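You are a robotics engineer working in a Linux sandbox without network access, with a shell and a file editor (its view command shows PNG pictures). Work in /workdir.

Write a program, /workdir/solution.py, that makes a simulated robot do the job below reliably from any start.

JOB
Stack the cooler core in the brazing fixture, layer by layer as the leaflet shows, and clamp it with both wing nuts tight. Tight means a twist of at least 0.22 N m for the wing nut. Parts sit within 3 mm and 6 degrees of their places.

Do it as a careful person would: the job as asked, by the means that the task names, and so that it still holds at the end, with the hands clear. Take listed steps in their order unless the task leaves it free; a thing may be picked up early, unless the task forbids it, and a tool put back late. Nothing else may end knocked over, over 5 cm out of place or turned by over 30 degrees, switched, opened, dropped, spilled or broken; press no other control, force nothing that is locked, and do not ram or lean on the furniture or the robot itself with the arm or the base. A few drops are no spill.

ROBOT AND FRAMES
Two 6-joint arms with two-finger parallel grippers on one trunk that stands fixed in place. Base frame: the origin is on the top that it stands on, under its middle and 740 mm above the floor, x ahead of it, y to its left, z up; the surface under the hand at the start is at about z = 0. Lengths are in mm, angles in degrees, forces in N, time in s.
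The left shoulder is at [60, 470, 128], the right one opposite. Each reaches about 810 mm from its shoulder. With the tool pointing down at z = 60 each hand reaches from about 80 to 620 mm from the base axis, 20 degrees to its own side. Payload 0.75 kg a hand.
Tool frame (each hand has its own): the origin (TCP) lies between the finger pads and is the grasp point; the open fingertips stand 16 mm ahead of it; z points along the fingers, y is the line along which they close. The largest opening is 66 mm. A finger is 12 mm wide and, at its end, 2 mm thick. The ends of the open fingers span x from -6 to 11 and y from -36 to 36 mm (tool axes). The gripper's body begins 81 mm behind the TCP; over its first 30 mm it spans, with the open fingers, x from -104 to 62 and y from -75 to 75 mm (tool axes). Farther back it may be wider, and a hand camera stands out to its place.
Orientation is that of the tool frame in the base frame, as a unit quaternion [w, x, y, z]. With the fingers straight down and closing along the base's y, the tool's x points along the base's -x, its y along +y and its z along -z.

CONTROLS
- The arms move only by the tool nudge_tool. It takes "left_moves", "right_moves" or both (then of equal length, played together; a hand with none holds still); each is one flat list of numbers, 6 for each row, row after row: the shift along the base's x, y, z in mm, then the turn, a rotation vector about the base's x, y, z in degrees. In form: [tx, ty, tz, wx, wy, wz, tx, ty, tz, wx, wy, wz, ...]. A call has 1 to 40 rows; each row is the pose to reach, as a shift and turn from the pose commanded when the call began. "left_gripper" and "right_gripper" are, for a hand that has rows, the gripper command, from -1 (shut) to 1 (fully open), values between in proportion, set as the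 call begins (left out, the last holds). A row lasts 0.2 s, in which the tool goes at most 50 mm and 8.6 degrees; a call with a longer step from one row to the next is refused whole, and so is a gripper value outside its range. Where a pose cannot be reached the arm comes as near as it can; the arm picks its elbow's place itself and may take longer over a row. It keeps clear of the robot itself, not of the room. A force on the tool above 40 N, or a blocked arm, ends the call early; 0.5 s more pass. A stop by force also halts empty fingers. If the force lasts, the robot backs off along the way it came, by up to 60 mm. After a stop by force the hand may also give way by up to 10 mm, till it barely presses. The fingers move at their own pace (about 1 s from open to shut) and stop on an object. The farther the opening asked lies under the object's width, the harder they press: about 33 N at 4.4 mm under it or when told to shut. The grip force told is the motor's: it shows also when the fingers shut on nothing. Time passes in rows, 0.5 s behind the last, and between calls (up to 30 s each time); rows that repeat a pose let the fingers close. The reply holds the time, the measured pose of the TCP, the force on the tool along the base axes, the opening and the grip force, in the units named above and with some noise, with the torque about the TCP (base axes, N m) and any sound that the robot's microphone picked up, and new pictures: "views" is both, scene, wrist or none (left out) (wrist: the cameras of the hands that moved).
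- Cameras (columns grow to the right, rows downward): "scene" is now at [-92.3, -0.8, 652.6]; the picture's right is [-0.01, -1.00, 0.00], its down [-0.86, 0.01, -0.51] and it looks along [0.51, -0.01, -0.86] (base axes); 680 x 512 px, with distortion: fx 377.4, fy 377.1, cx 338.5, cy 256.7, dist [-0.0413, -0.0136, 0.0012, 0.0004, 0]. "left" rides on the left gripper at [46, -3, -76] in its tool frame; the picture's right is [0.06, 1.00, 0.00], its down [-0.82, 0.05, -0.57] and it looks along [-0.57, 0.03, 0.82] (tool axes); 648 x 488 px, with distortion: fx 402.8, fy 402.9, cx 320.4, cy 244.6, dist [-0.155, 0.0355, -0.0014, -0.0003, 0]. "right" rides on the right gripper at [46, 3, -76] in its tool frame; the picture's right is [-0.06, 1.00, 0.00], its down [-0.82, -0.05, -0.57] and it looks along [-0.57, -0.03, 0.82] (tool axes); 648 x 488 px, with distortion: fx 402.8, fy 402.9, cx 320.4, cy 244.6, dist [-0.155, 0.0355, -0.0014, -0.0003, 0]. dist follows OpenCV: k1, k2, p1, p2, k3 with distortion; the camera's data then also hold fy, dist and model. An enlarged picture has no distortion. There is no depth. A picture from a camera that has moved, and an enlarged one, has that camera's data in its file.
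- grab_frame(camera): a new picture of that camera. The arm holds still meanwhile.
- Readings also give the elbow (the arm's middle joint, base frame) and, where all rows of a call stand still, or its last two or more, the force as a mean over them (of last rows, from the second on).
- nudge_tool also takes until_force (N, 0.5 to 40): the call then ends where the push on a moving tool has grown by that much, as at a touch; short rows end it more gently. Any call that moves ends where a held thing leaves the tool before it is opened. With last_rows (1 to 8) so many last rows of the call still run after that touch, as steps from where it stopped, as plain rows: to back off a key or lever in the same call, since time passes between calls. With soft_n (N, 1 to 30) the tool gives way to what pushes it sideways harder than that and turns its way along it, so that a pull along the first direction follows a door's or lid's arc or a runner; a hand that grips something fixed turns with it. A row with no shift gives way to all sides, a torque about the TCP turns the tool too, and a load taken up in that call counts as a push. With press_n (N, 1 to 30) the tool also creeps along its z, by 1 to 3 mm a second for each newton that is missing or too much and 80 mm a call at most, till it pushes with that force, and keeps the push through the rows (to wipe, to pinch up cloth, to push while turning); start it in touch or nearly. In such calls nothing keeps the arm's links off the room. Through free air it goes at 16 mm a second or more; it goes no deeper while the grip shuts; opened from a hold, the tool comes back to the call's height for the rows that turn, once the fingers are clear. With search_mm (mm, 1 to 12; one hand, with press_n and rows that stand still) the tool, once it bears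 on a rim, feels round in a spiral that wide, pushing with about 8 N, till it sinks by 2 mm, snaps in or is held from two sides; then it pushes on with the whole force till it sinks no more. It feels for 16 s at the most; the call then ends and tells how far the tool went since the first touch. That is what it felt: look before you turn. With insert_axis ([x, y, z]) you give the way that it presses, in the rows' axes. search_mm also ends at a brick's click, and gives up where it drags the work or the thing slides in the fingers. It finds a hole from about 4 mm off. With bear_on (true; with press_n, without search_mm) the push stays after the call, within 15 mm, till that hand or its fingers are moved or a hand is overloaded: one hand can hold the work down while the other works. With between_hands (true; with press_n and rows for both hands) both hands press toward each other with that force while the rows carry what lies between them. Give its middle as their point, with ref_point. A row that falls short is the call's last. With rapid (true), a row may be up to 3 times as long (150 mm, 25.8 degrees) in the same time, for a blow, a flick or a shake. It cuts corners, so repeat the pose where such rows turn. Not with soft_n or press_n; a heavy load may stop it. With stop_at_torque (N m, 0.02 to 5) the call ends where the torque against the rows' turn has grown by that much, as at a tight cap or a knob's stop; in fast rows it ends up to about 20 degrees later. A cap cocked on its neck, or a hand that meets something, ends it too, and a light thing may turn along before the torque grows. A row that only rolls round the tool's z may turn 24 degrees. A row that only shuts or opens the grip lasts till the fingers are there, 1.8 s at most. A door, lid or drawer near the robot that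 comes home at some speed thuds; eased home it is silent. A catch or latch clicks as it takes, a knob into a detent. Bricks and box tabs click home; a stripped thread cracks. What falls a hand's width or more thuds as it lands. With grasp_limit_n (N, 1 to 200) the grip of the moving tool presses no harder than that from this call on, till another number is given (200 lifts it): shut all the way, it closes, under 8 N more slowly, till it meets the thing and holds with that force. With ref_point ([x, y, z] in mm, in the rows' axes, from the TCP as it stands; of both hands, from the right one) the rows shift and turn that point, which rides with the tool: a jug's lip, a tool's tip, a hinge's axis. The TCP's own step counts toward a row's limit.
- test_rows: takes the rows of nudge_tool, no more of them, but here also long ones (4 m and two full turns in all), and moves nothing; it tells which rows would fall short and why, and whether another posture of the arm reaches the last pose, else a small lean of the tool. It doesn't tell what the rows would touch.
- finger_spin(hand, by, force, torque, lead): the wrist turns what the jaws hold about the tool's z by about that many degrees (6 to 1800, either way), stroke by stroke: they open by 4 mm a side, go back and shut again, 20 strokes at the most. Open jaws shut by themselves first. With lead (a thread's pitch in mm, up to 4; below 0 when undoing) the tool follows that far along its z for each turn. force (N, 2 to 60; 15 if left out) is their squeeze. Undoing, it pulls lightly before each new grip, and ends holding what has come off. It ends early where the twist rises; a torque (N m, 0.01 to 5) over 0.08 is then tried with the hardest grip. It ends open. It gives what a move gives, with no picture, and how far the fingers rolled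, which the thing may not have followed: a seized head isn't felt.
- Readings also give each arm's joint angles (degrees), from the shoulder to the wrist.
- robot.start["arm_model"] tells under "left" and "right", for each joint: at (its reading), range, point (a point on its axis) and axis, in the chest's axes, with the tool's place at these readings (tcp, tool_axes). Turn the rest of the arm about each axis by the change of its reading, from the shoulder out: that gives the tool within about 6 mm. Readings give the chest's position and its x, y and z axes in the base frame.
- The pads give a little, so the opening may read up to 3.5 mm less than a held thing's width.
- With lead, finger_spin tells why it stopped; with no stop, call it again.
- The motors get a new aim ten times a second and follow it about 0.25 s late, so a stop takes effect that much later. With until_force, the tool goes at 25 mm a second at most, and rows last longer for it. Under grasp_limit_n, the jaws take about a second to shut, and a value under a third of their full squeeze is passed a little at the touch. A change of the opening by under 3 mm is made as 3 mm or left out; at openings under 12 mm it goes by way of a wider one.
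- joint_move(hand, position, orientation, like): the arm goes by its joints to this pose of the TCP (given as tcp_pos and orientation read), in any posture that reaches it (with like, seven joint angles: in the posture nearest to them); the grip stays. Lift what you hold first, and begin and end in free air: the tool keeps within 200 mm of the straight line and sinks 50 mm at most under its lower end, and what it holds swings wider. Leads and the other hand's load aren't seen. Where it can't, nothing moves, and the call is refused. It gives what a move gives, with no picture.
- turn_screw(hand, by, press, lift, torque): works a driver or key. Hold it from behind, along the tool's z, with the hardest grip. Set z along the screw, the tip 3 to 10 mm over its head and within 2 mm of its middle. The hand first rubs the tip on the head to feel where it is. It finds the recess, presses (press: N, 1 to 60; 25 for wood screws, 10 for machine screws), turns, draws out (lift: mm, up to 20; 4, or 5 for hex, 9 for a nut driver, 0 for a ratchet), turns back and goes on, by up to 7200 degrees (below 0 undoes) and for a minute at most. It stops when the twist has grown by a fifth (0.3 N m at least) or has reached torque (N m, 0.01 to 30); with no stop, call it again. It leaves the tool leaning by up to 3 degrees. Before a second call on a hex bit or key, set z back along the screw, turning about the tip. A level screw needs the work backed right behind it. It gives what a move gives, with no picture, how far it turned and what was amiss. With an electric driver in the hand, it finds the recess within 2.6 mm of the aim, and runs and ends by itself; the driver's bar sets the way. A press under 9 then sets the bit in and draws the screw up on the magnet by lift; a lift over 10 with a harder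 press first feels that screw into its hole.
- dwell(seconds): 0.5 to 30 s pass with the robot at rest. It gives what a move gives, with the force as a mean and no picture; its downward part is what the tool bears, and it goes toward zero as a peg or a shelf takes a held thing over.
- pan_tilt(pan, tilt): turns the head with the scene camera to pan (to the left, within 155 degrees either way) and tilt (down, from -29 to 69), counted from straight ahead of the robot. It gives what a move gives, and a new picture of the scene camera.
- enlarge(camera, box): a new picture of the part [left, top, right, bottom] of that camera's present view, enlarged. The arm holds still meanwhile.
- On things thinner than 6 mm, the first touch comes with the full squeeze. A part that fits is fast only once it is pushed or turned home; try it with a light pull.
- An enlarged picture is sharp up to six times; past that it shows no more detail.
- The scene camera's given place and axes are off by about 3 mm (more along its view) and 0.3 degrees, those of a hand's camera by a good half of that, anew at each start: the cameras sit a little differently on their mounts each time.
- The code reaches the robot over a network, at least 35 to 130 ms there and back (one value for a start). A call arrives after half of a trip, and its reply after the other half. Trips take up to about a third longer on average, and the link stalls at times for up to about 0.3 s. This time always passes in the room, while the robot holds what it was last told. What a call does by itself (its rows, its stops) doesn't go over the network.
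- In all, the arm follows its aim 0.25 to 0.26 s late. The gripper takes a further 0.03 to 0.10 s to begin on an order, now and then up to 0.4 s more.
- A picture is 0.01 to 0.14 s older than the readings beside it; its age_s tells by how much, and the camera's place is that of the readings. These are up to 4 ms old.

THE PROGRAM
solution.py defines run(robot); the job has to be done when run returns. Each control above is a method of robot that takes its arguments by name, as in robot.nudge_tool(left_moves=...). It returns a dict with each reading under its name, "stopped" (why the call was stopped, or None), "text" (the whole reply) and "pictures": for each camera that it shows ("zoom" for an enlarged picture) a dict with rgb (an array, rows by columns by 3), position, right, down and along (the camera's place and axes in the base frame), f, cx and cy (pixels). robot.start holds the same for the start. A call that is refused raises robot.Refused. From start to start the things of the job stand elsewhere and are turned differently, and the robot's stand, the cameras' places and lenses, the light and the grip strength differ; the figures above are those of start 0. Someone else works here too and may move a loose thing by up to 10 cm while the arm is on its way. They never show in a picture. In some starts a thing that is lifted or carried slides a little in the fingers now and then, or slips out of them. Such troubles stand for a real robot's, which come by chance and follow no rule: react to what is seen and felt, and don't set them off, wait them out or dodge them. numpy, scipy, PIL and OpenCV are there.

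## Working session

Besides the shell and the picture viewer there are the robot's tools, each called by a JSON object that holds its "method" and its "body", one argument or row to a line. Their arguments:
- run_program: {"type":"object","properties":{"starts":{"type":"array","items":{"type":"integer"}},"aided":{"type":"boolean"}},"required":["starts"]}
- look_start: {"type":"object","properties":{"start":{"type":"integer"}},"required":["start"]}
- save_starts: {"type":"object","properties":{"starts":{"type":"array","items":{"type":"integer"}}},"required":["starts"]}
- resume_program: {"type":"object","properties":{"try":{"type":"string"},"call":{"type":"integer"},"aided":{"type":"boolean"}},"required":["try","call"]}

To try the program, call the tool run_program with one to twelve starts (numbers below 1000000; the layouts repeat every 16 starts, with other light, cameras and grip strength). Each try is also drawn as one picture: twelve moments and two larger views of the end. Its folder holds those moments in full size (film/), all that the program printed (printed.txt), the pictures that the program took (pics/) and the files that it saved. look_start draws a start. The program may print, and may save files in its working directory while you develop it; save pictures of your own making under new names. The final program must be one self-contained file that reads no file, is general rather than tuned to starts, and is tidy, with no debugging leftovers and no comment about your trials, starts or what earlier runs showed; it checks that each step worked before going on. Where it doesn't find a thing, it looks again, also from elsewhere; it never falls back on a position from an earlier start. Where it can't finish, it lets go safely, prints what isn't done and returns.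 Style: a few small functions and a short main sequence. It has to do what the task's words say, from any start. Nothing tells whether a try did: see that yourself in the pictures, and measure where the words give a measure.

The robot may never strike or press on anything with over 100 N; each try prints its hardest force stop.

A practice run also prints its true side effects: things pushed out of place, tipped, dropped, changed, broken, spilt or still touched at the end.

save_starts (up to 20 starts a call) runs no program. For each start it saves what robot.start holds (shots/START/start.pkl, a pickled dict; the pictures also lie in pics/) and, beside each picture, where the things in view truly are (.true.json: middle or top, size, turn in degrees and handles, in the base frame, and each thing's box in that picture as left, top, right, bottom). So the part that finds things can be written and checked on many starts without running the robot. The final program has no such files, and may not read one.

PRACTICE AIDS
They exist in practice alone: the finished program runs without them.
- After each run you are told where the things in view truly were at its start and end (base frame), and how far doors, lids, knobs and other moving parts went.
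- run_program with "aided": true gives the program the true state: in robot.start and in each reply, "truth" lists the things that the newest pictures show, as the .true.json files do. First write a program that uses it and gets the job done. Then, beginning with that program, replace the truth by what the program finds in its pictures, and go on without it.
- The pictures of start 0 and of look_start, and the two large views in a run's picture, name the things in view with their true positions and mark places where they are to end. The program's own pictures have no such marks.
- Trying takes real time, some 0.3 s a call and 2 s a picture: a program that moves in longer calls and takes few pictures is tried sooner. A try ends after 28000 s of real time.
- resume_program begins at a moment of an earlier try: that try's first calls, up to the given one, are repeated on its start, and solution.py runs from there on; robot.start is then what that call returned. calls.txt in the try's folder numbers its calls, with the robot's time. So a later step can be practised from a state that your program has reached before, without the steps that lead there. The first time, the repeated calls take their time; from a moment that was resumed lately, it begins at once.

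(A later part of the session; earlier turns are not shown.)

```bash
cd /workdir; cat src/30_vision.py src/40_survey.py
```

```text
# ---------------------------------------------------------------- fitting edges in pictures

class View:
    """One picture with its lens and the camera's pose as the robot tells it."""

    def __init__(self, picture):
        self.image = cv2.GaussianBlur(picture['rgb'].astype(np.float32), (0, 0), 0.6)
        self.size = np.array(self.image.shape[1::-1])
        self.focal = np.array([picture['f'], picture.get('fy', picture['f'])])
        self.centre = np.array([picture['cx'], picture['cy']])
        self.lens = picture.get('dist', [0] * 5)
        self.pose = from_axes([picture['right'], picture['down'], picture['along']], picture['position'])
        self.open = np.ones(self.image.shape[:2], np.uint8)

    def pixels(self, points):
        """Where points of the camera's frame show."""
        x, y = np.moveaxis(np.clip(points[..., :2] / np.maximum(points[..., 2:], 1), -1.4, 1.4), -1, 0)
        k1, k2, p1, p2, _ = self.lens
        r2 = x * x + y * y
        gain = 1 + k1 * r2 + k2 * r2 * r2 + 2 * p1 * y + 2 * p2 * x
        return np.stack([x * gain + p2 * r2, y * gain + p1 * r2], -1) * self.focal + self.centre

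    def margin(self, pixels):
        return np.minimum(pixels, self.size - 1 - pixels).min(-1)

    def sees(self, pixels):
        seen = self.margin(pixels) > 4
        seen[seen] = self.open[tuple(pixels[seen].round().astype(int).T[::-1])] > 0
        return seen

    def colours(self, pixels):
        return cv2.remap(self.image, pixels.astype(np.float32), None, cv2.INTER_LINEAR,
                         borderMode=cv2.BORDER_REPLICATE)

    def cover(self, points, rim):
        """Marks the image of a convex body, and a rim round it, as hidden."""
        ahead = points[points[:, 2] > 5]
        if len(ahead) > 2:
            hull = cv2.convexHull(self.pixels(ahead).round().astype(np.int32))
            cv2.fillConvexPoly(self.open, hull, 0)
            cv2.polylines(self.open, [hull], True, 0, 2 * rim)

    def edge_maps(self):
        """How much of an edge each pixel shows, for eight directions across it."""
        tone = np.log(self.image + 25)
        gx, gy = cv2.Sobel(tone, -1, 1, 0, scale=1 / 8), cv2.Sobel(tone, -1, 0, 1, scale=1 / 8)
        xx, xy, yy = [cv2.GaussianBlur((a * b).sum(2), (0, 0), 0.8) for a, b in ((gx, gx), (gx, gy), (gy, gy))]
        maps = []
        for angle in np.arange(8) * np.pi / 8:
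            c, s = float(np.cos(angle)), float(np.sin(angle))
            across = c * c * xx + 2 * c * s * xy + s * s * yy
            strength = np.sqrt(np.maximum(4 * across - 3 * (xx + yy), 0))
            maps.append(np.clip((strength - 0.012) / 0.05, 0, 1) * self.open)
        return maps

    def nearest_edges(self, pixels, normals, reach):
        """Along each normal: how far off the likeliest edge lies, and how clear it is."""
        steps = np.arange(-reach - 1, reach + 1.01, 0.5)
        lines = pixels[:, None] + steps[:, None] * normals[:, None]
        aside = normals[:, None, ::-1] * (1, -1)
        profile = sum(self.colours(lines + offset * aside) for offset in (-2, 0, 2)) / 3
        slope = np.linalg.norm(profile[:, 2:] - profile[:, :-2], axis=2) / (profile.mean((1, 2))[:, None] + 25)
        before, at, after, steps = slope[:, :-2], slope[:, 1:-1], slope[:, 2:], steps[2:-2]
        merit = ((at >= before) & (at > after)) * np.minimum(at, 0.12) * np.exp(-1.4 * (steps / reach) ** 2)
        best = np.arange(len(pixels)), merit.argmax(1)
        before, at, after = before[best], at[best], after[best]
        fine = 0.25 * np.clip((before - after) / np.minimum(before - 2 * at + after, -1e-6), -1, 1)
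        return steps[best[1]] + fine, np.clip((at - 0.012) / 0.04, 0, 1) * (merit[best] > 0)


def expected_edges(view, scene, x, spacing):
    """The edge points that a scene should show: pixels, normals, derivatives by x, and whose they are.

    scene(x) lists (shape, pose in the camera's frame, weight); a weight of 0 only hides the others.
    """
    items = scene(x)
    own, owner, tangents = [], [], []
    for k, (shape, pose, weight) in enumerate(items):
        if weight:
            eye = inverse(pose)[:3, 3]
            points, along = shape.outline(eye, spacing / weight * max(np.linalg.norm(eye), 90) / view.focal[0])
            own.append(points)
            owner.append(np.full(len(points), k))
            tangents.append(along @ pose[:3, :3].T)
    own, owner, tangents = np.vstack(own), np.concatenate(owner), np.vstack(tangents)

    def placed(items):
        poses = np.array([pose for _, pose, _ in items])[owner]
        return np.einsum('nij,nj->ni', poses[:, :3, :3], own) + poses[:, :3, 3]

    points = placed(items)
    seen = view.sees(view.pixels(points)) & (points[:, 2] > 20)
    for shape, pose, _ in items:
        back = inverse(pose)
        seen[seen] = ~shape.hides(back[:3, 3], apply(back, points[seen]))
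    own, owner, points = own[seen], owner[seen], points[seen]
    pixels = view.pixels(points)
    normals = (view.pixels(points + 0.1 * tangents[seen]) - pixels)[:, ::-1] * (-1, 1)
    normals /= np.linalg.norm(normals, axis=1, keepdims=True) + 1e-9
    slopes = np.stack([(view.pixels(placed(scene(x + step))) - pixels) / 0.01 for step in np.eye(len(x)) / 100], -1)
    return pixels, normals, slopes, owner


def search(view, scene, prior, tolerances=(12, 8, 5, 3, 2)):
    """A rough fit from afar: many guesses at x, the best of which breed while the tolerance shrinks."""
    size = len(prior)
    pixels, normals, slopes, _ = expected_edges(view, scene, np.zeros(size), 8)
    if len(pixels) < 10:
        return np.zeros(size)
    random = np.random.default_rng(0)
    some = random.permutation(len(pixels))[:300]
    pixels, normals, slopes = pixels[some], normals[some], slopes[some]
    direction = np.round(np.arctan2(normals[:, 1], normals[:, 0]) / np.pi * 8).astype(int) % 8
    stiffness, effect = np.linalg.inv(prior), np.einsum('nij,nik->jk', slopes, slopes) / len(slopes)
    guesses = random.normal(size=(4000, size)) @ np.linalg.cholesky(prior).T * 1.3
    sharp = view.edge_maps()
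    for tolerance in tolerances:
        disc = cv2.getStructuringElement(cv2.MORPH_ELLIPSE, (tolerance // 2 * 2 + 1,) * 2)
        maps = np.stack([cv2.GaussianBlur(cv2.dilate(m, disc), (0, 0), tolerance / 2) for m in sharp])
        jitter = np.linalg.cholesky(np.linalg.inv(effect * size / tolerance ** 2 + 4 * stiffness))
        for _ in range(2):
            shifts = (guesses @ slopes.reshape(-1, size).T).reshape(len(guesses), -1, 2)
            at = np.clip(pixels + shifts + 0.5, 0, view.size - 1).astype(int)
            merit = maps[direction, at[..., 1], at[..., 0]].mean(1) - 0.003 * (guesses @ stiffness * guesses).sum(1)
            best = guesses[np.argsort(-merit)[:80]]
            guesses = np.vstack([best, np.repeat(best, 20, 0) + random.normal(size=(1600, size)) @ jitter.T])
    return best[0]


class Fit:
    """The x, drawn toward 0 by its prior covariance, that lays scenes on the edges of their views."""

    def __init__(self, shots, prior, guess=None, reaches=(5, 3, 2, 2)):
        self.x = np.zeros(len(prior)) if guess is None else guess
        stiffness = np.linalg.inv(prior)
        for reach in reaches:
            rows = [self.measure(view, scene, reach) for view, scene in shots]
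            slopes, offsets, clear, self.owner = (np.concatenate(part) for part in zip(*rows))
            step = np.zeros(len(prior))
            for _ in range(6):
                weights = clear / (1 + ((offsets - slopes @ step) / (0.3 * reach)) ** 2) ** 2 / 4
                information = slopes.T @ (slopes * weights[:, None]) + stiffness
                step = np.linalg.solve(information, slopes.T @ (weights * offsets) - stiffness @ self.x)
            self.x = self.x + step
        self.covariance = np.linalg.inv(information)
        self.matched, self.slopes = clear * (np.abs(offsets - slopes @ step) < 1.2), slopes

    def measure(self, view, scene, reach):
        pixels, normals, slopes, owner = expected_edges(view, scene, self.x, 7)
        offsets, clear = view.nearest_edges(pixels, normals, reach) if len(pixels) else (owner, owner)
        return np.einsum('ni,nij->nj', normals, slopes), offsets, clear, owner

    def quality(self, item=None):
        """The share of the expected edges that were found, of all items or of one."""
        mine = self.matched if item is None else self.matched[self.owner == item]
        return mine.sum() / max(len(mine), 12)

    def support(self, unknowns):
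        """The least share that was found of the edges that tell one of these unknowns."""
        telling = self.slopes[:, unknowns] ** 2
        return (self.matched @ telling / (telling.sum(0) + 1)).min()


def match_crests(view, fin):
    """A fin's edges repeat, so it is shifted in its plane till its crests cover the bright stripes that show."""
    axis, count = CRESTS[fin.kind]
    order, cell = [axis, 1 - axis, 2], fin.size[axis] / (count + 0.5) / 12
    comb = np.zeros((12 * count - 11, round(fin.size[1 - axis] / cell)), np.float32)
    comb[::12] = 1
    across, along = ((np.arange(size + 80) - (size + 79) / 2) * cell for size in comb.shape)
    points = np.stack(np.broadcast_arrays(across[:, None], along, fin.size[2]), -1)[..., order]
    pixels = view.pixels(apply(inverse(view.pose) @ fin.pose, points))
    tone, seen = np.log(view.colours(pixels).mean(2) + 25), view.sees(pixels)
    stripes = cv2.dilate(tone - (np.roll(tone, 6, 0) + np.roll(tone, -6, 0)) / 2, np.ones((3, 1))) * seen
    usual = np.maximum(cv2.dilate(cv2.blur(cv2.dilate(stripes, np.ones((13, 1))), (15, 25)), np.ones((25, 25))), 0.1)
    merit = cv2.matchTemplate(np.float32((np.clip(stripes / usual, 0, 1) - 0.35) * seen), comb, cv2.TM_CCORR)
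    shifts = np.moveaxis(np.indices(merit.shape), 0, -1).reshape(-1, 2) * cell - 40 * cell
    best = shifts[np.argmax(merit.ravel() - 0.03 * (shifts ** 2).sum(1))]
    fin.pose = fin.pose @ frame(np.r_[best, 0][order])


def locate(view, thing, doubt, screens=(), must_tell=(0, 1), guesses=None):
    """Corrects a thing's pose, or the best of several guesses at it, by a view.

    Gives the doubt that is left, or None if the thing doesn't show there.
    """
    back = inverse(view.pose)
    screens = [(other.shape, back @ other.pose, 0) for other in screens if other is not thing]

    def fitted(pose):
        def scene(x):
            return [(thing.shape, back @ moved(pose, x), 1), *screens]
        return Fit([(view, scene)], doubt, search(view, scene, doubt)), pose
    fit, pose = max(map(fitted, guesses or [thing.pose]), key=lambda entry: entry[0].quality())
    if fit.quality() < 0.45 or fit.support(must_tell) < 0.25:
        return None
    thing.pose = moved(pose, fit.x)
    if thing.kind in CRESTS:
        match_crests(view, thing)
    return fit.covariance

# ---------------------------------------------------------------- the table as the head camera sees it

MAP_CORNER, MAP_SIZE, MAP_HEIGHT = np.array([-80, -600]), (800, 1240), 5.0
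WANTED = {'fixture': 1, 'graphite block': 1, 'thick plate': 2, 'thin sheet': 2, 'wide fin': 2, 'pressure bar': 1,
          'narrow fin': 1, 'long bar': 2, 'short bar': 4, 'wing nut': 2}
ROBOT = [(0, 0, [(25, 50), (700, 30)]), *[(60, y, [(10, 108), (75, 70), (250, 58)]) for y in (-470, 470)]]


def cells(points):
    """Indices into a map, which has one cell to the square mm."""
    return tuple(np.clip(points[..., :2] - MAP_CORNER + 0.5, 0, np.subtract(MAP_SIZE, 1)).astype(int).T)


def paint(image, points, value, corner=MAP_CORNER):
    hull = cv2.convexHull(((points[:, 1::-1] - corner[::-1]) * 16).round().astype(np.int32))
    cv2.fillConvexPoly(image, hull, value, cv2.LINE_8, 4)


def grown(image, by):
    return cv2.dilate(image, cv2.getStructuringElement(cv2.MORPH_ELLIPSE, (2 * by + 1,) * 2))


class TopView:
    """The head camera's pictures laid flat on the table, with where they differ from its bare top."""

    def __init__(self, views):
        self.views, self.eye = views, views[0].pose[:3, 3]
        layers = np.array([self.laid_flat(view) for view in views])
        best = np.take_along_axis(layers, layers[..., 3:].argmax(0)[None], 0)[0]
        seen, self.light = best[..., 3] > 0, best[..., :3].mean(2)
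        tint = cv2.GaussianBlur(best[..., :3] / (3 * self.light[..., None] + 3), (0, 0), 0.7)
        bare = np.median(tint[seen], axis=0)
        for _ in range(2):
            plain = seen & (np.abs(tint - bare).sum(2) < 0.05)
            bare = self.smooth(tint * plain[..., None]) / self.smooth(plain)[..., None]
        self.filled = np.where(seen, np.clip((np.abs(tint - bare).sum(2) - 0.035) / 0.04, 0, 1), 1).astype(np.float32)
        self.light /= self.smooth(self.light * plain) / self.smooth(plain)
        wide = cv2.distanceTransform((self.filled > 0.3).astype(np.uint8), cv2.DIST_L2, 5) > 66
        bulky = cv2.distanceTransform(1 - wide.astype(np.uint8), cv2.DIST_L2, 5) < 70
        self.filled[bulky] *= 0.4
        self.unknown = self.filled.copy()

    @staticmethod
    def laid_flat(view):
        plane = inverse(view.pose) @ frame((*MAP_CORNER, MAP_HEIGHT))
        lens = np.c_[np.r_[np.diag(view.focal), [[0, 0]]], np.r_[view.centre, 1]]
        margin = view.margin(np.indices(view.size).T).astype(np.float32)
        return cv2.warpPerspective(np.dstack([view.image, margin]), lens @ plane[:3, [1, 0, 3]], MAP_SIZE[::-1],
                                   flags=cv2.INTER_LINEAR | cv2.WARP_INVERSE_MAP)

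    @staticmethod
    def smooth(image):
        small = cv2.resize(image.astype(np.float32), None, fx=0.05, fy=0.05, interpolation=cv2.INTER_AREA)
        return cv2.resize(cv2.GaussianBlur(small, (0, 0), 3), MAP_SIZE[::-1]) + 1e-6

    def silhouette(self, kind, pose):
        """A thing's image in the map: the window that it lies in, and the masks of all of it and of its top."""
        def image(points):
            rays = apply(pose, points) - self.eye
            return self.eye + rays * (MAP_HEIGHT - self.eye[2]) / rays[:, 2:]
        points = image(SHAPES[kind].points)
        low, high = np.array(cells(points.min(0) - 10)), np.array(cells(points.max(0) + 10)) + 1
        whole, top = np.zeros((2, *(high - low)), np.uint8)
        for body in SHAPES[kind].bodies:
            paint(whole, image(body), 1, MAP_CORNER + low)
            paint(top, image(body[body[:, 2] > 0.4 * body[:, 2].max()]), 1, MAP_CORNER + low)
        return np.s_[low[0]:high[0], low[1]:high[1]], whole, top

    def likeness(self, kind, pose, filled=None):
        """Near 1 where a thing of that kind fills its image and has bare table round it."""
        window, whole, top = self.silhouette(kind, pose)
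        filled = (self.unknown if filled is None else filled)[window]
        inside = min(cv2.mean(filled, part)[0] for part in (top, top & grown(1 - top, 4)))
        return inside - cv2.mean(filled, grown(whole, 6) - grown(whole, 1))[0]

    def merit(self, kind, pose):
        """The likeness, less a fine for a wrong tone: the graphite is darker than the table, the plates lighter."""
        window, _, top = self.silhouette(kind, pose)
        lighter = np.median(self.light[window][top > 0]) - 0.95
        wrong = lighter if kind == 'graphite block' else -lighter if kind in ON_RACK else 0
        return self.likeness(kind, pose) - np.clip(wrong, 0, 0.3)

    def explain(self, thing):
        window, whole, _ = self.silhouette(thing.kind, thing.pose)
        self.unknown[window][grown(whole, 3) > 0] = 0

    def proposals(self, kind):
        """The places (x, y, yaw) where a box of that kind's size fits best."""
        length, width = np.array(SIZES[kind][:2]) // 4 * 2 + 1
        small = cv2.resize(self.unknown, None, fx=0.5, fy=0.5, interpolation=cv2.INTER_AREA)
        found, rise = [], (RACK_TOP * (kind in ON_RACK) + SIZES[kind][2] / 2 - MAP_HEIGHT) / self.eye[2]
        for yaw in range(0, 180, 5):
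            turn = cv2.getRotationMatrix2D(np.divide(small.shape[::-1], 2), -yaw, 1)
            turn[:, 2] += 370 - np.divide(small.shape[::-1], 2)
            turned = cv2.warpAffine(small, turn, (740, 740), borderValue=1)
            box, near, far = (cv2.boxFilter(turned, -1, (int(width + rim), int(length + rim)), normalize=False)
                              for rim in (0, 2, 10))
            merit = box / (length * width) - (far - near) / (8 * (length + width + 12))
            for i, j in np.argwhere((merit > 0.3) & (merit == cv2.dilate(merit, np.ones((9, 9))))):
                place = 2 * (cv2.invertAffineTransform(turn) @ (j, i, 1))[::-1] + MAP_CORNER + 0.5
                found.append((merit[i, j], *(place + (self.eye[:2] - place) * rise), yaw))
        best = []
        for _, *place in sorted(found, reverse=True):
            inside = np.abs(place[:2] - MAP_CORNER - np.divide(MAP_SIZE, 2)) < np.divide(MAP_SIZE, 2) - 30
            if len(best) < 14 and inside.all() and all(np.hypot(*np.subtract(place, other)[:2]) > 25 for other in best):
                best.append(place)
        return best

    def settle(self, kind, place):
        """The pose near a place at which a thing of that kind fits its image best."""
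        def pose(x):
            return flat(x[0], x[1], RACK_TOP * (kind in ON_RACK), x[2])

        def unlike(x):
            return -self.likeness(kind, pose(x), self.filled)
        if kind == 'wing nut':
            place = min((np.add(place, (*shift, turn)) for shift in product((-6, 0, 6), repeat=2)
                         for turn in range(0, 180, 20)), key=unlike)
        simplex = np.vstack([np.zeros(3), np.diag([4, 4, 300 / max(SIZES[kind])])]) + place
        options = {'initial_simplex': simplex, 'xatol': 0.3, 'fatol': 0.01}
        return pose(minimize(unlike, place, method='Nelder-Mead', options=options).x)

    def tallest_unknown(self):
        """For each place, how tall something unexplained may stand there and still fit the picture."""
        there = cv2.morphologyEx((self.unknown > 0.3).astype(np.uint8), cv2.MORPH_OPEN, np.ones((7, 7)))
        solid, heights = there, there * np.float32(15)
        for height in range(15, 200, 10):
            scale = (self.eye[2] - MAP_HEIGHT) / (self.eye[2] - height)
            stretch = np.c_[np.eye(2) * scale, (self.eye[:2] - MAP_CORNER)[::-1] * (1 - scale)]
            solid = solid & cv2.warpAffine(there, stretch, MAP_SIZE[::-1], borderValue=1,
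                                           flags=cv2.INTER_NEAREST | cv2.WARP_INVERSE_MAP)
            heights += solid * np.float32(10)
        heights[:45 - MAP_CORNER[0]] = 0
        for x, y, rings in ROBOT:
            paint(heights, circle(x, y, 0, rings[0][1] + 15), 0)
        return heights


def missing(things):
    """The kinds of which there are too few, each as often as it lacks."""
    return [kind for kind, count in WANTED.items() for _ in range(count - sum(t.kind == kind for t in things))]


def take_stock(top, things):
    """Keeps the things that still lie where they did, and finds those that are missing."""
    things = [t for t in things if t.stacked or t.kind == 'fixture' or top.likeness(t.kind, t.pose) > 0.6]
    for thing in things:
        top.explain(thing)
    for group in (SIZES.keys() - {'short bar', 'wing nut'}, {'short bar', 'wing nut'}):
        found = [Thing(kind, top.settle(kind, place))
                 for kind in sorted(group & set(missing(things))) for place in top.proposals(kind)]
        while found := [t for t in found if t.kind in missing(things) and top.merit(t.kind, t.pose) > 0.45]:
            best = max(found, key=lambda t: top.merit(t.kind, t.pose))
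            found.remove(best)
            if top.merit(best.kind, best.pose) + sharpen(top.views, best) > 1.25:
                things.append(best)
                top.explain(best)
    return things


def head_shots(views, things, poses):
    """The views that show one of the things, each with its scene; poses(x) gives the map's and the things'."""
    def scene(view):
        def items(x):
            world, places = poses(x)
            back = inverse(view.pose) @ world
            return [(thing.shape, back @ place, 1) for thing, place in zip(things, places)]
        return items
    middles = np.array([thing.pose[:3, 3] for thing in things])
    return [(view, scene(view)) for view in views
            if view.margin(view.pixels(apply(inverse(view.pose), middles))).max() > -40]


def sharpen(views, thing):
    """Shifts and turns a thing on its support till its edges fit; gives the share of them that was found."""
    def pose(x):
        return thing.pose @ flat(x[0], x[1], 0, x[2])
    shots = head_shots(views, [thing], lambda x: (np.eye(4), [pose(x)]))
    if not shots:
        return 0
    fit = Fit(shots, spread(2, 2, 3), reaches=(3, 2, 2))
    thing.pose = pose(fit.x)
    return fit.quality()


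class Head:
    """The scene camera. It keeps one aim, so that all its pictures share one error."""

    TILES = [(left, top, left + 240, top + 181) for top in (108, 282) for left in (10, 220, 430)]

    def __init__(self, robot):
        self.robot, self.correction = robot, np.eye(4)
        self.whole = View(robot.pan_tilt(pan=0, tilt=58)['pictures']['scene'])

    def enlarged(self, box):
        view = View(self.robot.enlarge(camera='scene', box=[int(edge) for edge in box])['pictures']['zoom'])
        view.pose = self.correction @ view.pose
        return view

    def tiles(self):
        return [self.enlarged(box) for box in self.TILES]

    def close_up(self, points):
        pixels = self.whole.pixels(apply(inverse(self.correction @ self.whole.pose), points))
        half = self.whole.size * max((np.ptp(pixels, axis=0) / self.whole.size).max() + 0.02, 1 / 6) / 2
        middle = np.clip((pixels.min(0) + pixels.max(0)) / 2, half, self.whole.size - half)
        return self.enlarged([*(middle - half), *(middle + half)])

    def level(self, views, things):
        """Corrects the camera's height and lean, and the views', so that the big things have their known sizes."""
        things = [thing for thing in things if 'fin' not in thing.kind and thing.size[0] > 100]
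        eye = views[0].pose[:3, 3]

        def poses(x):
            error = frame(eye) @ frame((0, 0, x[0]), (x[1], x[2], 0)) @ frame(-eye)
            places = []
            for thing, (dx, dy, dz, turn) in zip(things, x[3:].reshape(-1, 4)):
                seen, ray = apply(error, thing.pose[:3, 3]), error[:3, :3] @ (thing.pose[:3, 3] - eye)
                middle = seen + ray * (thing.pose[2, 3] + dz - seen[2]) / ray[2]
                places.append(flat(*(middle + (dx, dy, 0)), yaw_of(thing.pose) + turn))
            return inverse(error), places
        prior = spread(6, 0.4, 0.4, *[(2, 2, 3 if thing.kind in ON_RACK else 0.1, 2) for thing in things])
        self.correction = inverse(poses(Fit(head_shots(views, things, poses), prior).x)[0])
        for view in views:
            view.pose = self.correction @ view.pose
```

```bash
cd /workdir; cat src/50_arm.py src/60_bench.py
```

```text
# ---------------------------------------------------------------- the arms

DOWN = frame(turn=(0, 180, 0))
JOINTS = [0, 1, 3, 4, 5, 6]
WAIST, SHOULDER, ELBOW, ROLL, PITCH, SPIN = range(6)
FULL_GAP = 66.0
SCATTER = np.array([0.06, 0.12, 0.08, 0.08, 0.08, 0.08])
STIFFNESS = np.array([150, 150, 150, 20, 20, 20])  # N m a radian


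def pointing_down(x, y, z, yaw=0, lean=0):
    return flat(x, y, z, yaw) @ DOWN @ frame(turn=(0, lean, 0))


class Chain:
    """An arm's links, as its model tells them."""

    def __init__(self, model, chest):
        self.zero, self.limits, self.axes = (np.array(model[key])[JOINTS] for key in ('at', 'range', 'axis'))
        self.limits[ELBOW, 0] = 19
        self.axes /= np.linalg.norm(self.axes, axis=1, keepdims=True)
        self.pivots = np.array(model['point'])[JOINTS] + chest
        self.tool = from_axes(model['tool_axes'], np.add(model['tcp'], chest))
        self.sense = np.sign(self.axes[SPIN] @ self.tool[:3, 2])

    def motion(self, joints):
        """The tool's pose, and its shift and turn along the base's axes for a degree of each joint."""
        pose, axes, pivots = np.eye(4), [], []
        for axis, pivot, angle in zip(self.axes, self.pivots, joints - self.zero):
            axes.append(pose[:3, :3] @ axis)
            pivots.append(apply(pose, pivot))
            link = frame(turn=axis * angle)
            link[:3, 3] = pivot - link[:3, :3] @ pivot
            pose = pose @ link
        pose = pose @ self.tool
        return pose, np.c_[np.radians(np.cross(axes, pose[:3, 3] - pivots)), axes].T

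    def pose(self, joints):
        return self.motion(joints)[0]

    def solve(self, pose, joints=None):
        """The joints for a pose, next to the given ones or else with the elbow up; None if out of reach."""
        if joints is None:
            bearing = pose[:3, 3] - self.pivots[WAIST]
            joints = np.array([np.degrees(np.arctan2(bearing[1], bearing[0])) * self.axes[WAIST, 2], 10, 80, 0, 80, 0])
            start = self.pose(joints)
            joints[SPIN] = step_between(start, pose)[5] * self.sense
        for _ in range(25):
            now, slopes = self.motion(joints)
            step = np.linalg.solve(slopes.T @ slopes + 1e-4 * np.eye(6), slopes.T @ row_between(now, pose))
            joints = joints + step * min(1, 25 / (np.abs(step).max() + 1e-9))
            if np.abs(step).max() < 1e-3:
                return joints
        return None


class Arm:
    """One arm with its gripper and camera. Its poses are the true ones, in the head camera's map.

    The errors of its readings are six joint offsets, a shift of its foot and six of the camera's mount.
    A joint rests anywhere between two lags behind its aim, and moves only once the aim has passed one.
    """

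    def __init__(self, robot, hand):
        self.robot, self.hand, self.side = robot, hand, 1 if hand == 'left' else -1
        self.chain = Chain(robot.start['arm_model'][hand], robot.start['chest position'])
        self.errors, self.doubt = np.zeros(15), spread(1.5, 1.5, 1.5, 2.5, 2.5, 2, [3] * 3, [1.5] * 3, [0.2] * 3)
        self.lags = np.array([(-0.12, 0.18), (-0.05, 0.55), (0, 0.75), (-0.12, 0.2), (-0.2, 0.15), (-0.15, 0.2)])
        self.held, self.grip, self.halted = None, None, False
        self.read(robot.start)
        self.aim = self.joints
        self.mount = inverse(self.chain.tool) @ View(robot.start['pictures'][hand]).pose

    def read(self, reply):
        self.reply, self.gap = reply, reply[f'{self.hand}_finger_gap']
        told = frame(reply[f'{self.hand}_tcp_pos'])
        told[:3, :3] = Rotation.from_quat(np.roll(reply[f'{self.hand}_orientation'], -1)).as_matrix()
        joints = np.array(reply[f'{self.hand}_joint angles'])[JOINTS]
        pose, slopes = self.chain.motion(joints)
        self.joints = joints + np.linalg.solve(slopes.T @ slopes + np.eye(6), slopes.T @ row_between(pose, told))

    def pose_at(self, joints, errors=None):
        errors = self.errors if errors is None else errors
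        return frame(errors[6:9]) @ self.chain.pose(joints + errors[:6])

    @property
    def pose(self):
        return self.pose_at(self.joints)

    def joints_for(self, pose, near=None):
        """The readings at which the tool truly has that pose; None if it can't, with room to spare."""
        joints = self.chain.solve(frame(-self.errors[6:9]) @ pose, None if near is None else near + self.errors[:6])
        if joints is None:
            return None
        joints -= self.errors[:6]
        if near is None:
            joints[SPIN] = (joints[SPIN] + 180) % 360 - 180
        room = np.minimum(joints - self.chain.limits[:, 0], self.chain.limits[:, 1] - joints)
        return joints if (room > (6 if near is None else 1)).all() else None

    def need(self, pose, near=None):
        joints = self.joints_for(pose, near)
        if joints is None:
            raise Trouble(f'the {self.hand} arm does not reach {pose[:3, 3].round()}')
        return joints

    # ------------------------------------------------------------ moving

    def sag(self, joints):
        """How far each joint yields to a weight of 1 N on the tool."""
        return -np.degrees(np.degrees(self.chain.motion(joints)[1][2]) / 1000 / STIFFNESS)

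    def lags_at(self, joints):
        """How far each joint rests behind its aim after a turn up and down; both grow with the load."""
        own = np.sin(np.radians(joints[SHOULDER] + np.array([11.3, joints[ELBOW]]))) @ (0.61, 0.375)
        carried = self.sag(joints) * (GRIPS[self.held.kind][2] if self.held else 0)
        return self.lags + np.outer(np.arange(6) == SHOULDER, (0.45, 2.6)) * own + carried[:, None]

    def send(self, aims, **options):
        """Plays a list of joint aims, one row each. Gives why the robot stopped, or None."""
        for first in range(0, len(aims), 20):
            start, part, lag = self.chain.pose(self.aim), aims[first:first + 20], self.joints - self.aim
            rows = np.array([row_between(start, self.chain.pose(aim)) for aim in part])
            for before, turn in zip(rows[:, 3:], rows[1:, 3:]):
                if np.linalg.norm(turn - before) > 180:
                    turn -= 360 * turn / np.linalg.norm(turn)
            self.read(self.robot.nudge_tool(**{f'{self.hand}_moves': rows.ravel().tolist()}, **options))
            self.aim = part[-1]
            if stopped := self.reply['stopped']:
                self.aim, self.halted = self.joints - lag, True
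                return stopped
        return None

    def jump(self, joints):
        """Goes by the joints to an aim that is told outright, so that the aim is known again."""
        pose = self.chain.pose(joints)
        self.read(self.robot.joint_move(
            hand=self.hand, position=pose[:3, 3].tolist(), like=np.insert(joints, 2, 0).tolist(),
            orientation=np.roll(Rotation.from_matrix(pose[:3, :3]).as_quat(), 1).tolist()))
        self.aim, self.halted = joints, False

    def follow(self, path, push=None, **options):
        """Leads the joints along a path of readings with their lags taken up, then slackens the aim against creep.

        Where the tool may touch something, push is how hard it bears down, in N. Elsewhere, what is
        left of the way tells how the lags have changed.
        """
        turns = np.diff(np.vstack([self.joints, path]), axis=0)
        moving = np.abs(turns).sum(0) > 0.04
        edge = np.arange(6), (turns[-2:].sum(0) < 0).astype(int)
        slack = self.lags_at(path[-1]).mean(1)
        lag, taut = self.joints - self.aim, np.where(moving, self.lags_at(path[-1])[edge], slack)
        taut -= self.sag(path[-1]) * (push or 0)
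        shares = np.minimum(np.arange(1, len(path) + 1) / np.ceil(len(path) / 3), 1)
        aims = [joints - lag - (taut - lag) * share for joints, share in zip(path, shares)]
        if stopped := self.send(aims + [aims[-1]] * 3 + [path[-1] - slack], **options):
            raise Trouble(f'the {self.hand} arm was stopped: {stopped}')
        if push is None and not self.halted:
            left = np.clip(self.joints - path[-1], -1, 1) * moving
            self.lags += 0.25 * left[:, None]
            self.lags[edge] += 0.35 * left

    def line(self, goal, pace):
        """The joints along a straight line to a pose, eased at both ends, with rows of up to pace mm."""
        start, row = self.pose, row_between(self.pose, goal)
        count = int(np.ceil(1.57 * max(np.linalg.norm(row[:3]) / pace, np.linalg.norm(row[3:]) / 7)))
        path = [self.joints]
        for share in eased(count):
            pose = frame(turn=row[3:] * share) @ start
            pose[:3, 3] = start[:3, 3] + row[:3] * share
            path.append(self.need(pose, path[-1]))
        return path[1:]

    def glide(self, goal, pace=25, **options):
        self.follow(self.line(goal, pace), **options)

    def swing(self, start, end):
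        """The joints on the way between two postures, never lower than the line between the tool's heights."""
        ends = self.pose_at(start), self.pose_at(end)
        poses = [self.pose_at(start + (end - start) * share) for share in np.linspace(0, 1, 9)]
        rows = np.array([row_between(a, b) for a, b in zip(poses, poses[1:])])
        size = max(np.linalg.norm(rows[:, :3], axis=1).max() / 40, np.linalg.norm(rows[:, 3:], axis=1).max() / 7)
        path = []
        for share in eased(int(np.ceil(1.57 * 8 * size))):
            joints = start + (end - start) * share
            pose = self.pose_at(joints)
            lack = ends[0][2, 3] * (1 - share) + ends[1][2, 3] * share - pose[2, 3]
            higher = self.joints_for(raised(pose, lack), joints) if lack > 0.1 else None
            path.append(joints if higher is None else higher)
        return path

    def travel(self, goal, **options):
        self.follow(self.swing(self.joints, self.need(goal)), **options)

    def trim(self, goal, within=0.6, rounds=4, **options):
        """Nudges those joints that bring the fingertips nearest to their goal in spite of their scatter."""
        weights = np.array([1, 1, 0.25, 0.5, 0.5, 1])
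        for _ in range(rounds):
            error = row_between(self.pose @ frame(TIP), goal @ frame(TIP)) * weights
            if np.linalg.norm(error) < within:
                break
            slopes = self.chain.motion(self.joints + self.errors[:6])[1]
            slopes[:3] += np.radians(np.cross(slopes[3:].T, self.pose[:3, :3] @ TIP)).T
            slopes *= weights[:, None]
            steps = [np.linalg.lstsq(slopes * moving, error, rcond=None)[0] for moving in product((0, 1), repeat=6)]
            step = min(steps[1:], key=lambda step: np.sum((slopes @ step - error) ** 2)
                       + np.sum((slopes * SCATTER * (np.abs(step) > 1e-6)) ** 2))
            self.follow([self.joints + step], **options)

    def reach(self, goal, pace=25, **options):
        self.glide(goal, pace, **options)
        self.trim(goal)

    @property
    def spin(self):
        """The last joint's angle, counted the way that a nut is screwed on."""
        return self.joints[SPIN] * self.chain.sense

    def spin_to(self, spin, pace, **options):
        """Waits for the jaws, then turns the last joint alone. Gives why the robot stopped, or None."""
        angle = spin - self.spin
        turns = np.r_[0, 0, np.linspace(0, angle, int(np.ceil(abs(angle) / pace)) + 1), angle]
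        return self.send(list(self.aim + np.outer(turns * self.chain.sense, np.arange(6) == SPIN)), **options)

    def set_gap(self, gap, **options):
        self.send([self.aim] * 2, **self.jaws(gap), **options)

    def jaws(self, gap):
        return {f'{self.hand}_gripper': float(np.clip(2 * gap / FULL_GAP - 1, -1, 1))}

    def park(self):
        joints = self.need(pointing_down(230, 520 * self.side, 260))
        if np.abs(joints - self.joints).max() > 8:
            self.follow(self.swing(self.joints, joints))
            self.jump(self.aim)

    def stretch(self, poses):
        """How far the wrist is from the shoulder at a pose."""
        return np.linalg.norm(poses[..., :3, 3] - 200 * poses[..., :3, 2] - self.chain.pivots[SHOULDER], axis=-1)

    # ------------------------------------------------------------ seeing

    def camera(self, errors=None):
        """The hand camera's pose in the tool's frame."""
        errors = self.errors if errors is None else errors
        return frame(errors[9:12], errors[12:]) @ self.mount

    def picture(self):
        """A picture from the hand with the fingers masked; the readings are renewed from its place."""
        view = View(self.robot.grab_frame(camera=self.hand)['pictures'][self.hand])
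        self.joints = self.chain.solve(view.pose @ inverse(self.mount), self.joints)
        for body in on_jaws(FINGER, self.gap) + on_jaws(KNUCKLE, self.gap):
            view.cover(apply(inverse(self.camera()), body), 5)
        view.pose = self.pose @ self.camera()
        return view

    def hide_in(self, view):
        """Masks the gripper in a view of the head camera."""
        for body in [*on_jaws(FINGER, self.gap), HAND_RAIL, HAND_BODY * (1, 0.35, 1)]:
            view.cover(apply(inverse(view.pose) @ self.pose, body), 6)
        return view

    def first_pictures(self):
        yield self.robot.start['pictures'][self.hand]
        yield self.robot.grab_frame(camera=self.hand)['pictures'][self.hand]

    def find_mount(self, picture):
        """Measures how the camera sits on the gripper from where the fingertips show."""
        fingers = Shape(*on_jaws(FINGER, self.gap))

        def scene(x):
            return [(fingers, inverse(self.camera(np.r_[np.zeros(9), x])), 1)]
        view, prior = View(picture), self.doubt[9:, 9:]
        view.open[250:] = 0
        fit = Fit([(view, scene)], prior, search(view, scene, prior, (8, 5, 3)))
        if fit.quality() > 0.5:
            self.errors[9:], self.doubt[9:, 9:] = fit.x, fit.covariance + spread([0.15] * 3, [0.02] * 3)
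        return fit.quality() > 0.5

    def take_bearings(self, things):
        """Compares a picture with the map and corrects the errors by it. Tells whether they matched."""
        view = self.picture()
        back = inverse(view.pose)
        slopes = np.array([step_between(view.pose, self.pose_at(self.joints, errors) @ self.camera(errors)) / 0.01
                           for errors in self.errors + np.eye(15) / 100]).T
        prior = slopes @ self.doubt @ slopes.T + spread([0.4] * 3, [0.08] * 3)
        marks = [(t.shape, back @ t.pose, 0 if 'fin' in t.kind else 1) for t in things]

        def scene(x):
            undo = inverse(frame(x[:3], x[3:]))
            return [(shape, undo @ pose, weight) for shape, pose, weight in marks]
        fit = Fit([(view, scene)], prior, search(view, scene, prior))
        if fit.quality() > 0.6:
            gain = self.doubt @ slopes.T @ np.linalg.inv(prior)
            self.errors = self.errors + gain @ fit.x
            self.doubt = self.doubt - gain @ (prior - fit.covariance) @ gain.T
        return fit.quality() > 0.6


def eased(count):
    """Shares of a way, from just past 0 to 1, that begin and end slowly."""
    return (1 - np.cos(np.linspace(0, np.pi, max(count, 1) + 1)[1:])) / 2



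# ---------------------------------------------------------------- the bench, and where a hand fits

TRAVEL_HEIGHT, LOOK_HEIGHT = 140, 30
HALF_TURN = flat(yaw=180)


def lattice(corners, spacing):
    """Points all through a body that is given by its eight corners."""
    points = np.reshape(corners, (2, 2, 2, 3)).astype(float)
    for axis in range(3):
        ends = np.moveaxis(points, axis, 0)
        count = int(np.linalg.norm(ends[1] - ends[0], axis=-1).max() / spacing[axis]) + 2
        points = np.moveaxis(np.linspace(ends[0], ends[1], count), 0, axis)
    return points.reshape(-1, 3)


FINGER_POINTS = np.vstack([lattice(FINGER, (6, 6, 3)), lattice(KNUCKLE, (7, 7, 30))])
BODY_POINTS = np.vstack([lattice(HAND_CAMERA, (7, 7, 30)), lattice(HAND_BODY, (8, 8, 90))])


class Hold:
    """A way to grip a thing: the tool's pose in its frame, the width between the jaws, and what it costs."""

    def __init__(self, kind, offset, lean, roll=0, crosswise=False):
        self.width = SIZES[kind][not crosswise]
        self.opening = min(self.width + 14, FULL_GAP)
        roll *= np.degrees(np.arcsin(7.5 / self.opening))
        height = (4.3 if roll else GRIPS[kind][0]) + 5.15 * abs(np.sin(np.radians(lean)))
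        self.pose = (flat(yaw=90 * crosswise) @ frame((offset, 0, height), (roll, 0, 0))
                     @ pointing_down(0, 0, 0, 0, lean) @ frame(-TIP))
        self.cost = (lean / 10) ** 2 + (offset / (7 if kind == 'pressure bar' else 12)) ** 2 + 6 * bool(roll) + crosswise


def holds(kind, rough):
    """The holds that suit the fixture, or also rougher ones that only serve to bring a thing nearer; cheapest first."""
    offsets = {'wing nut': [-TIP[0]], 'short bar': [0]}.get(kind, [0, -10, 10, -20, 20])
    leans = range(-40, 41, 5) if rough else [0] if kind == 'wing nut' else range(-25, 26, 5)
    found = [Hold(kind, *choice) for choice in product(offsets, leans, (0, -1, 1) if rough else [0])]
    if rough and kind == 'short bar':
        found += [Hold(kind, offset, lean, crosswise=True) for offset, lean in product((0, -15, 15), leans)]
    return sorted(found, key=lambda hold: hold.cost)


class Bench:
    """The robot, the things of the job, and a map of how high everything stands."""

    def __init__(self, robot):
        self.arms = [Arm(robot, hand) for hand in ('left', 'right')]
        for arm in self.arms:
            arm.park()
            if not any(arm.find_mount(picture) for picture in arm.first_pictures()):
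                raise Trouble(f'the {arm.hand} camera does not show its fingers')
        self.head, self.things = Head(robot), []
        views = self.head.tiles()
        self.head.level(views, take_stock(TopView(views), []))
        self.survey(views)
        if 'fixture' in missing(self.things):
            raise Trouble('the fixture is not to be seen')
        self.fixture = next(thing for thing in self.things if thing.kind == 'fixture')
        if self.fixture.pose[0, 1] < 0:
            self.fixture.pose = self.fixture.pose @ HALF_TURN
        self.check_fixture()
        for arm in self.arms:
            self.calibrate(arm)

    def survey(self, views=None):
        """Maps the table anew with both arms out of the way."""
        for arm in self.arms:
            arm.park()
        top = TopView(views or self.head.tiles())
        self.things = take_stock(top, self.things)
        self.unknown = grown(top.tallest_unknown(), 2)
        self.room = cv2.distanceTransform((np.maximum(self.unknown, self.heights()) < 100).astype(np.uint8),
                                          cv2.DIST_L2, 5)

    def close_up(self):
        return self.head.close_up(apply(self.fixture.pose, self.fixture.shape.points))

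    def check_fixture(self):
        locate(self.close_up(), self.fixture, spread(1, 1, 0.3, 0.05, 0.05, 0.5), self.stack())

    def calibrate(self, arm):
        """Lets an arm take its bearings from several sides."""
        (x, y), side = self.fixture.pose[:2, 3], arm.side
        matched = 0
        for place in [(x, y + 130 * side, 230, -90 * side, 0), (x + 140, 200 * side, 200, 0, 0),
                      (x + 30, 330 * side, 180, -90 * side, -15), (x, y + 50 * side, 150, -90 * side, 10),
                      (x + 120, 170 * side, 160, -150 * side, 0), (x + 170, 280 * side, 160, -40 * side, 15)]:
            if arm.joints_for(pointing_down(*place)) is not None:
                arm.travel(pointing_down(*place))
                matched += arm.take_bearings(self.landmarks())
        arm.park()
        if matched < 3:
            raise Trouble(f'the {arm.hand} arm did not find its bearings')

    def landmarks(self):
        return [thing for thing in self.things if thing.sure]

    def stack(self):
        return [thing for thing in self.things if thing.stacked]

    def loose(self, kind):
        return [thing for thing in self.things if thing.kind == kind and not thing.stacked]

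    def heights(self, without=None):
        """The map of the robot and the known things; the stack is left out, as the fingers only meet its sides."""
        bodies = [post(x, y, ring) for x, y, rings in ROBOT for ring in rings]
        for thing in self.things:
            if thing is not without and not thing.stacked:
                bodies += [apply(thing.pose, body) for body in thing.shape.bodies]
        heights = np.zeros(MAP_SIZE, np.float32)
        for body in sorted(bodies, key=lambda body: body[:, 2].max()):
            paint(heights, body, body[:, 2].max())
        return grown(heights, 2)

    def hover(self, arm, pose):
        """The nearest pose at travelling height, within reach, where the hand has room to turn."""
        shifts = np.array([(x, y, TRAVEL_HEIGHT - pose[2, 3]) for x, y in product(range(-200, 201, 10), repeat=2)])
        poses = np.repeat(pose[None], len(shifts), 0)
        poses[:, :3, 3] += shifts
        fine = (arm.stretch(poses) < 590) & (self.room[cells(poses[:, :3, 3] - 90 * pose[:3, 2])] > 135)
        return poses[np.argmin(np.linalg.norm(shifts, axis=1) + 1e3 * ~fine)]

    def effort(self, arm, hold, place, rise, heights):
        """What it costs an arm to come down on a place, the last part straight; inf if it can't."""
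        pose = place @ hold.pose
        high = raised(pose, rise)
        if max(arm.stretch(pose), arm.stretch(high)) > 603:
            return np.inf
        hover = self.hover(arm, high)
        postures = [arm.joints_for(p) for p in (pose, high, hover)]
        if any(joints is None for joints in postures) or np.ptp(postures, axis=0).max() > 100:
            return np.inf
        hand = np.vstack([BODY_POINTS, *on_jaws(FINGER_POINTS, hold.opening)])
        way = [apply(high, hand) + share * (hover - high)[:3, 3] for share in np.linspace(0, 1, 6)]
        points = np.array([apply(pose, hand), *way])
        known, unknown = (ground[cells(points)].T > np.maximum(points[..., 2] - 3, 0)
                          for ground in (heights, self.unknown))
        if known[:, :len(BODY_POINTS)].any():
            return np.inf
        straight = max(0, 45 - min(joints[ELBOW] for joints in postures[:2])) / 15
        return straight ** 2 + 30 * known.any() + known.sum() + 4 * unknown.any() + unknown.sum() / 50

    def plan(self, thing, start, goal, rise, rough=False):
        """The cheapest way to carry a thing between two poses: (cost, arm, hold, start, goal)."""
        best, heights = (np.inf, None, None, None, None), self.heights(without=thing)

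        def easier_way_round(arm, hold, pose, rise):
            return min(((self.effort(arm, hold, place, rise, heights), place) for place in (pose, pose @ HALF_TURN)),
                       key=lambda entry: entry[0])
        for hold, arm in product(holds(thing.kind, rough), self.arms):
            if hold.cost < best[0]:
                taking, taken = easier_way_round(arm, hold, start, LOOK_HEIGHT)
                if hold.cost + taking < best[0]:
                    leaving, left = easier_way_round(arm, hold, goal, rise)
                    if hold.cost + taking + leaving < best[0]:
                        best = hold.cost + taking + leaving, arm, hold, taken, left
        return best

    def free_spots(self, thing):
        """Bare places on the table for a thing, those that both arms reach best coming first."""
        taken = grown(np.uint8(np.maximum(self.unknown, self.heights(without=thing)) > 0), 16)
        outline = lattice(block(*thing.size), (10, 10, 99))
        spots = [flat(x, y, 0, yaw) for x, y, yaw in product(range(140, 480, 20), range(-300, 301, 20), (0, 45, 90, 135))]
        spots = [spot for spot in spots if not taken[cells(apply(spot, outline))].any()]
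        return sorted(spots, key=lambda spot: max(arm.stretch(spot @ DOWN) for arm in self.arms))
```

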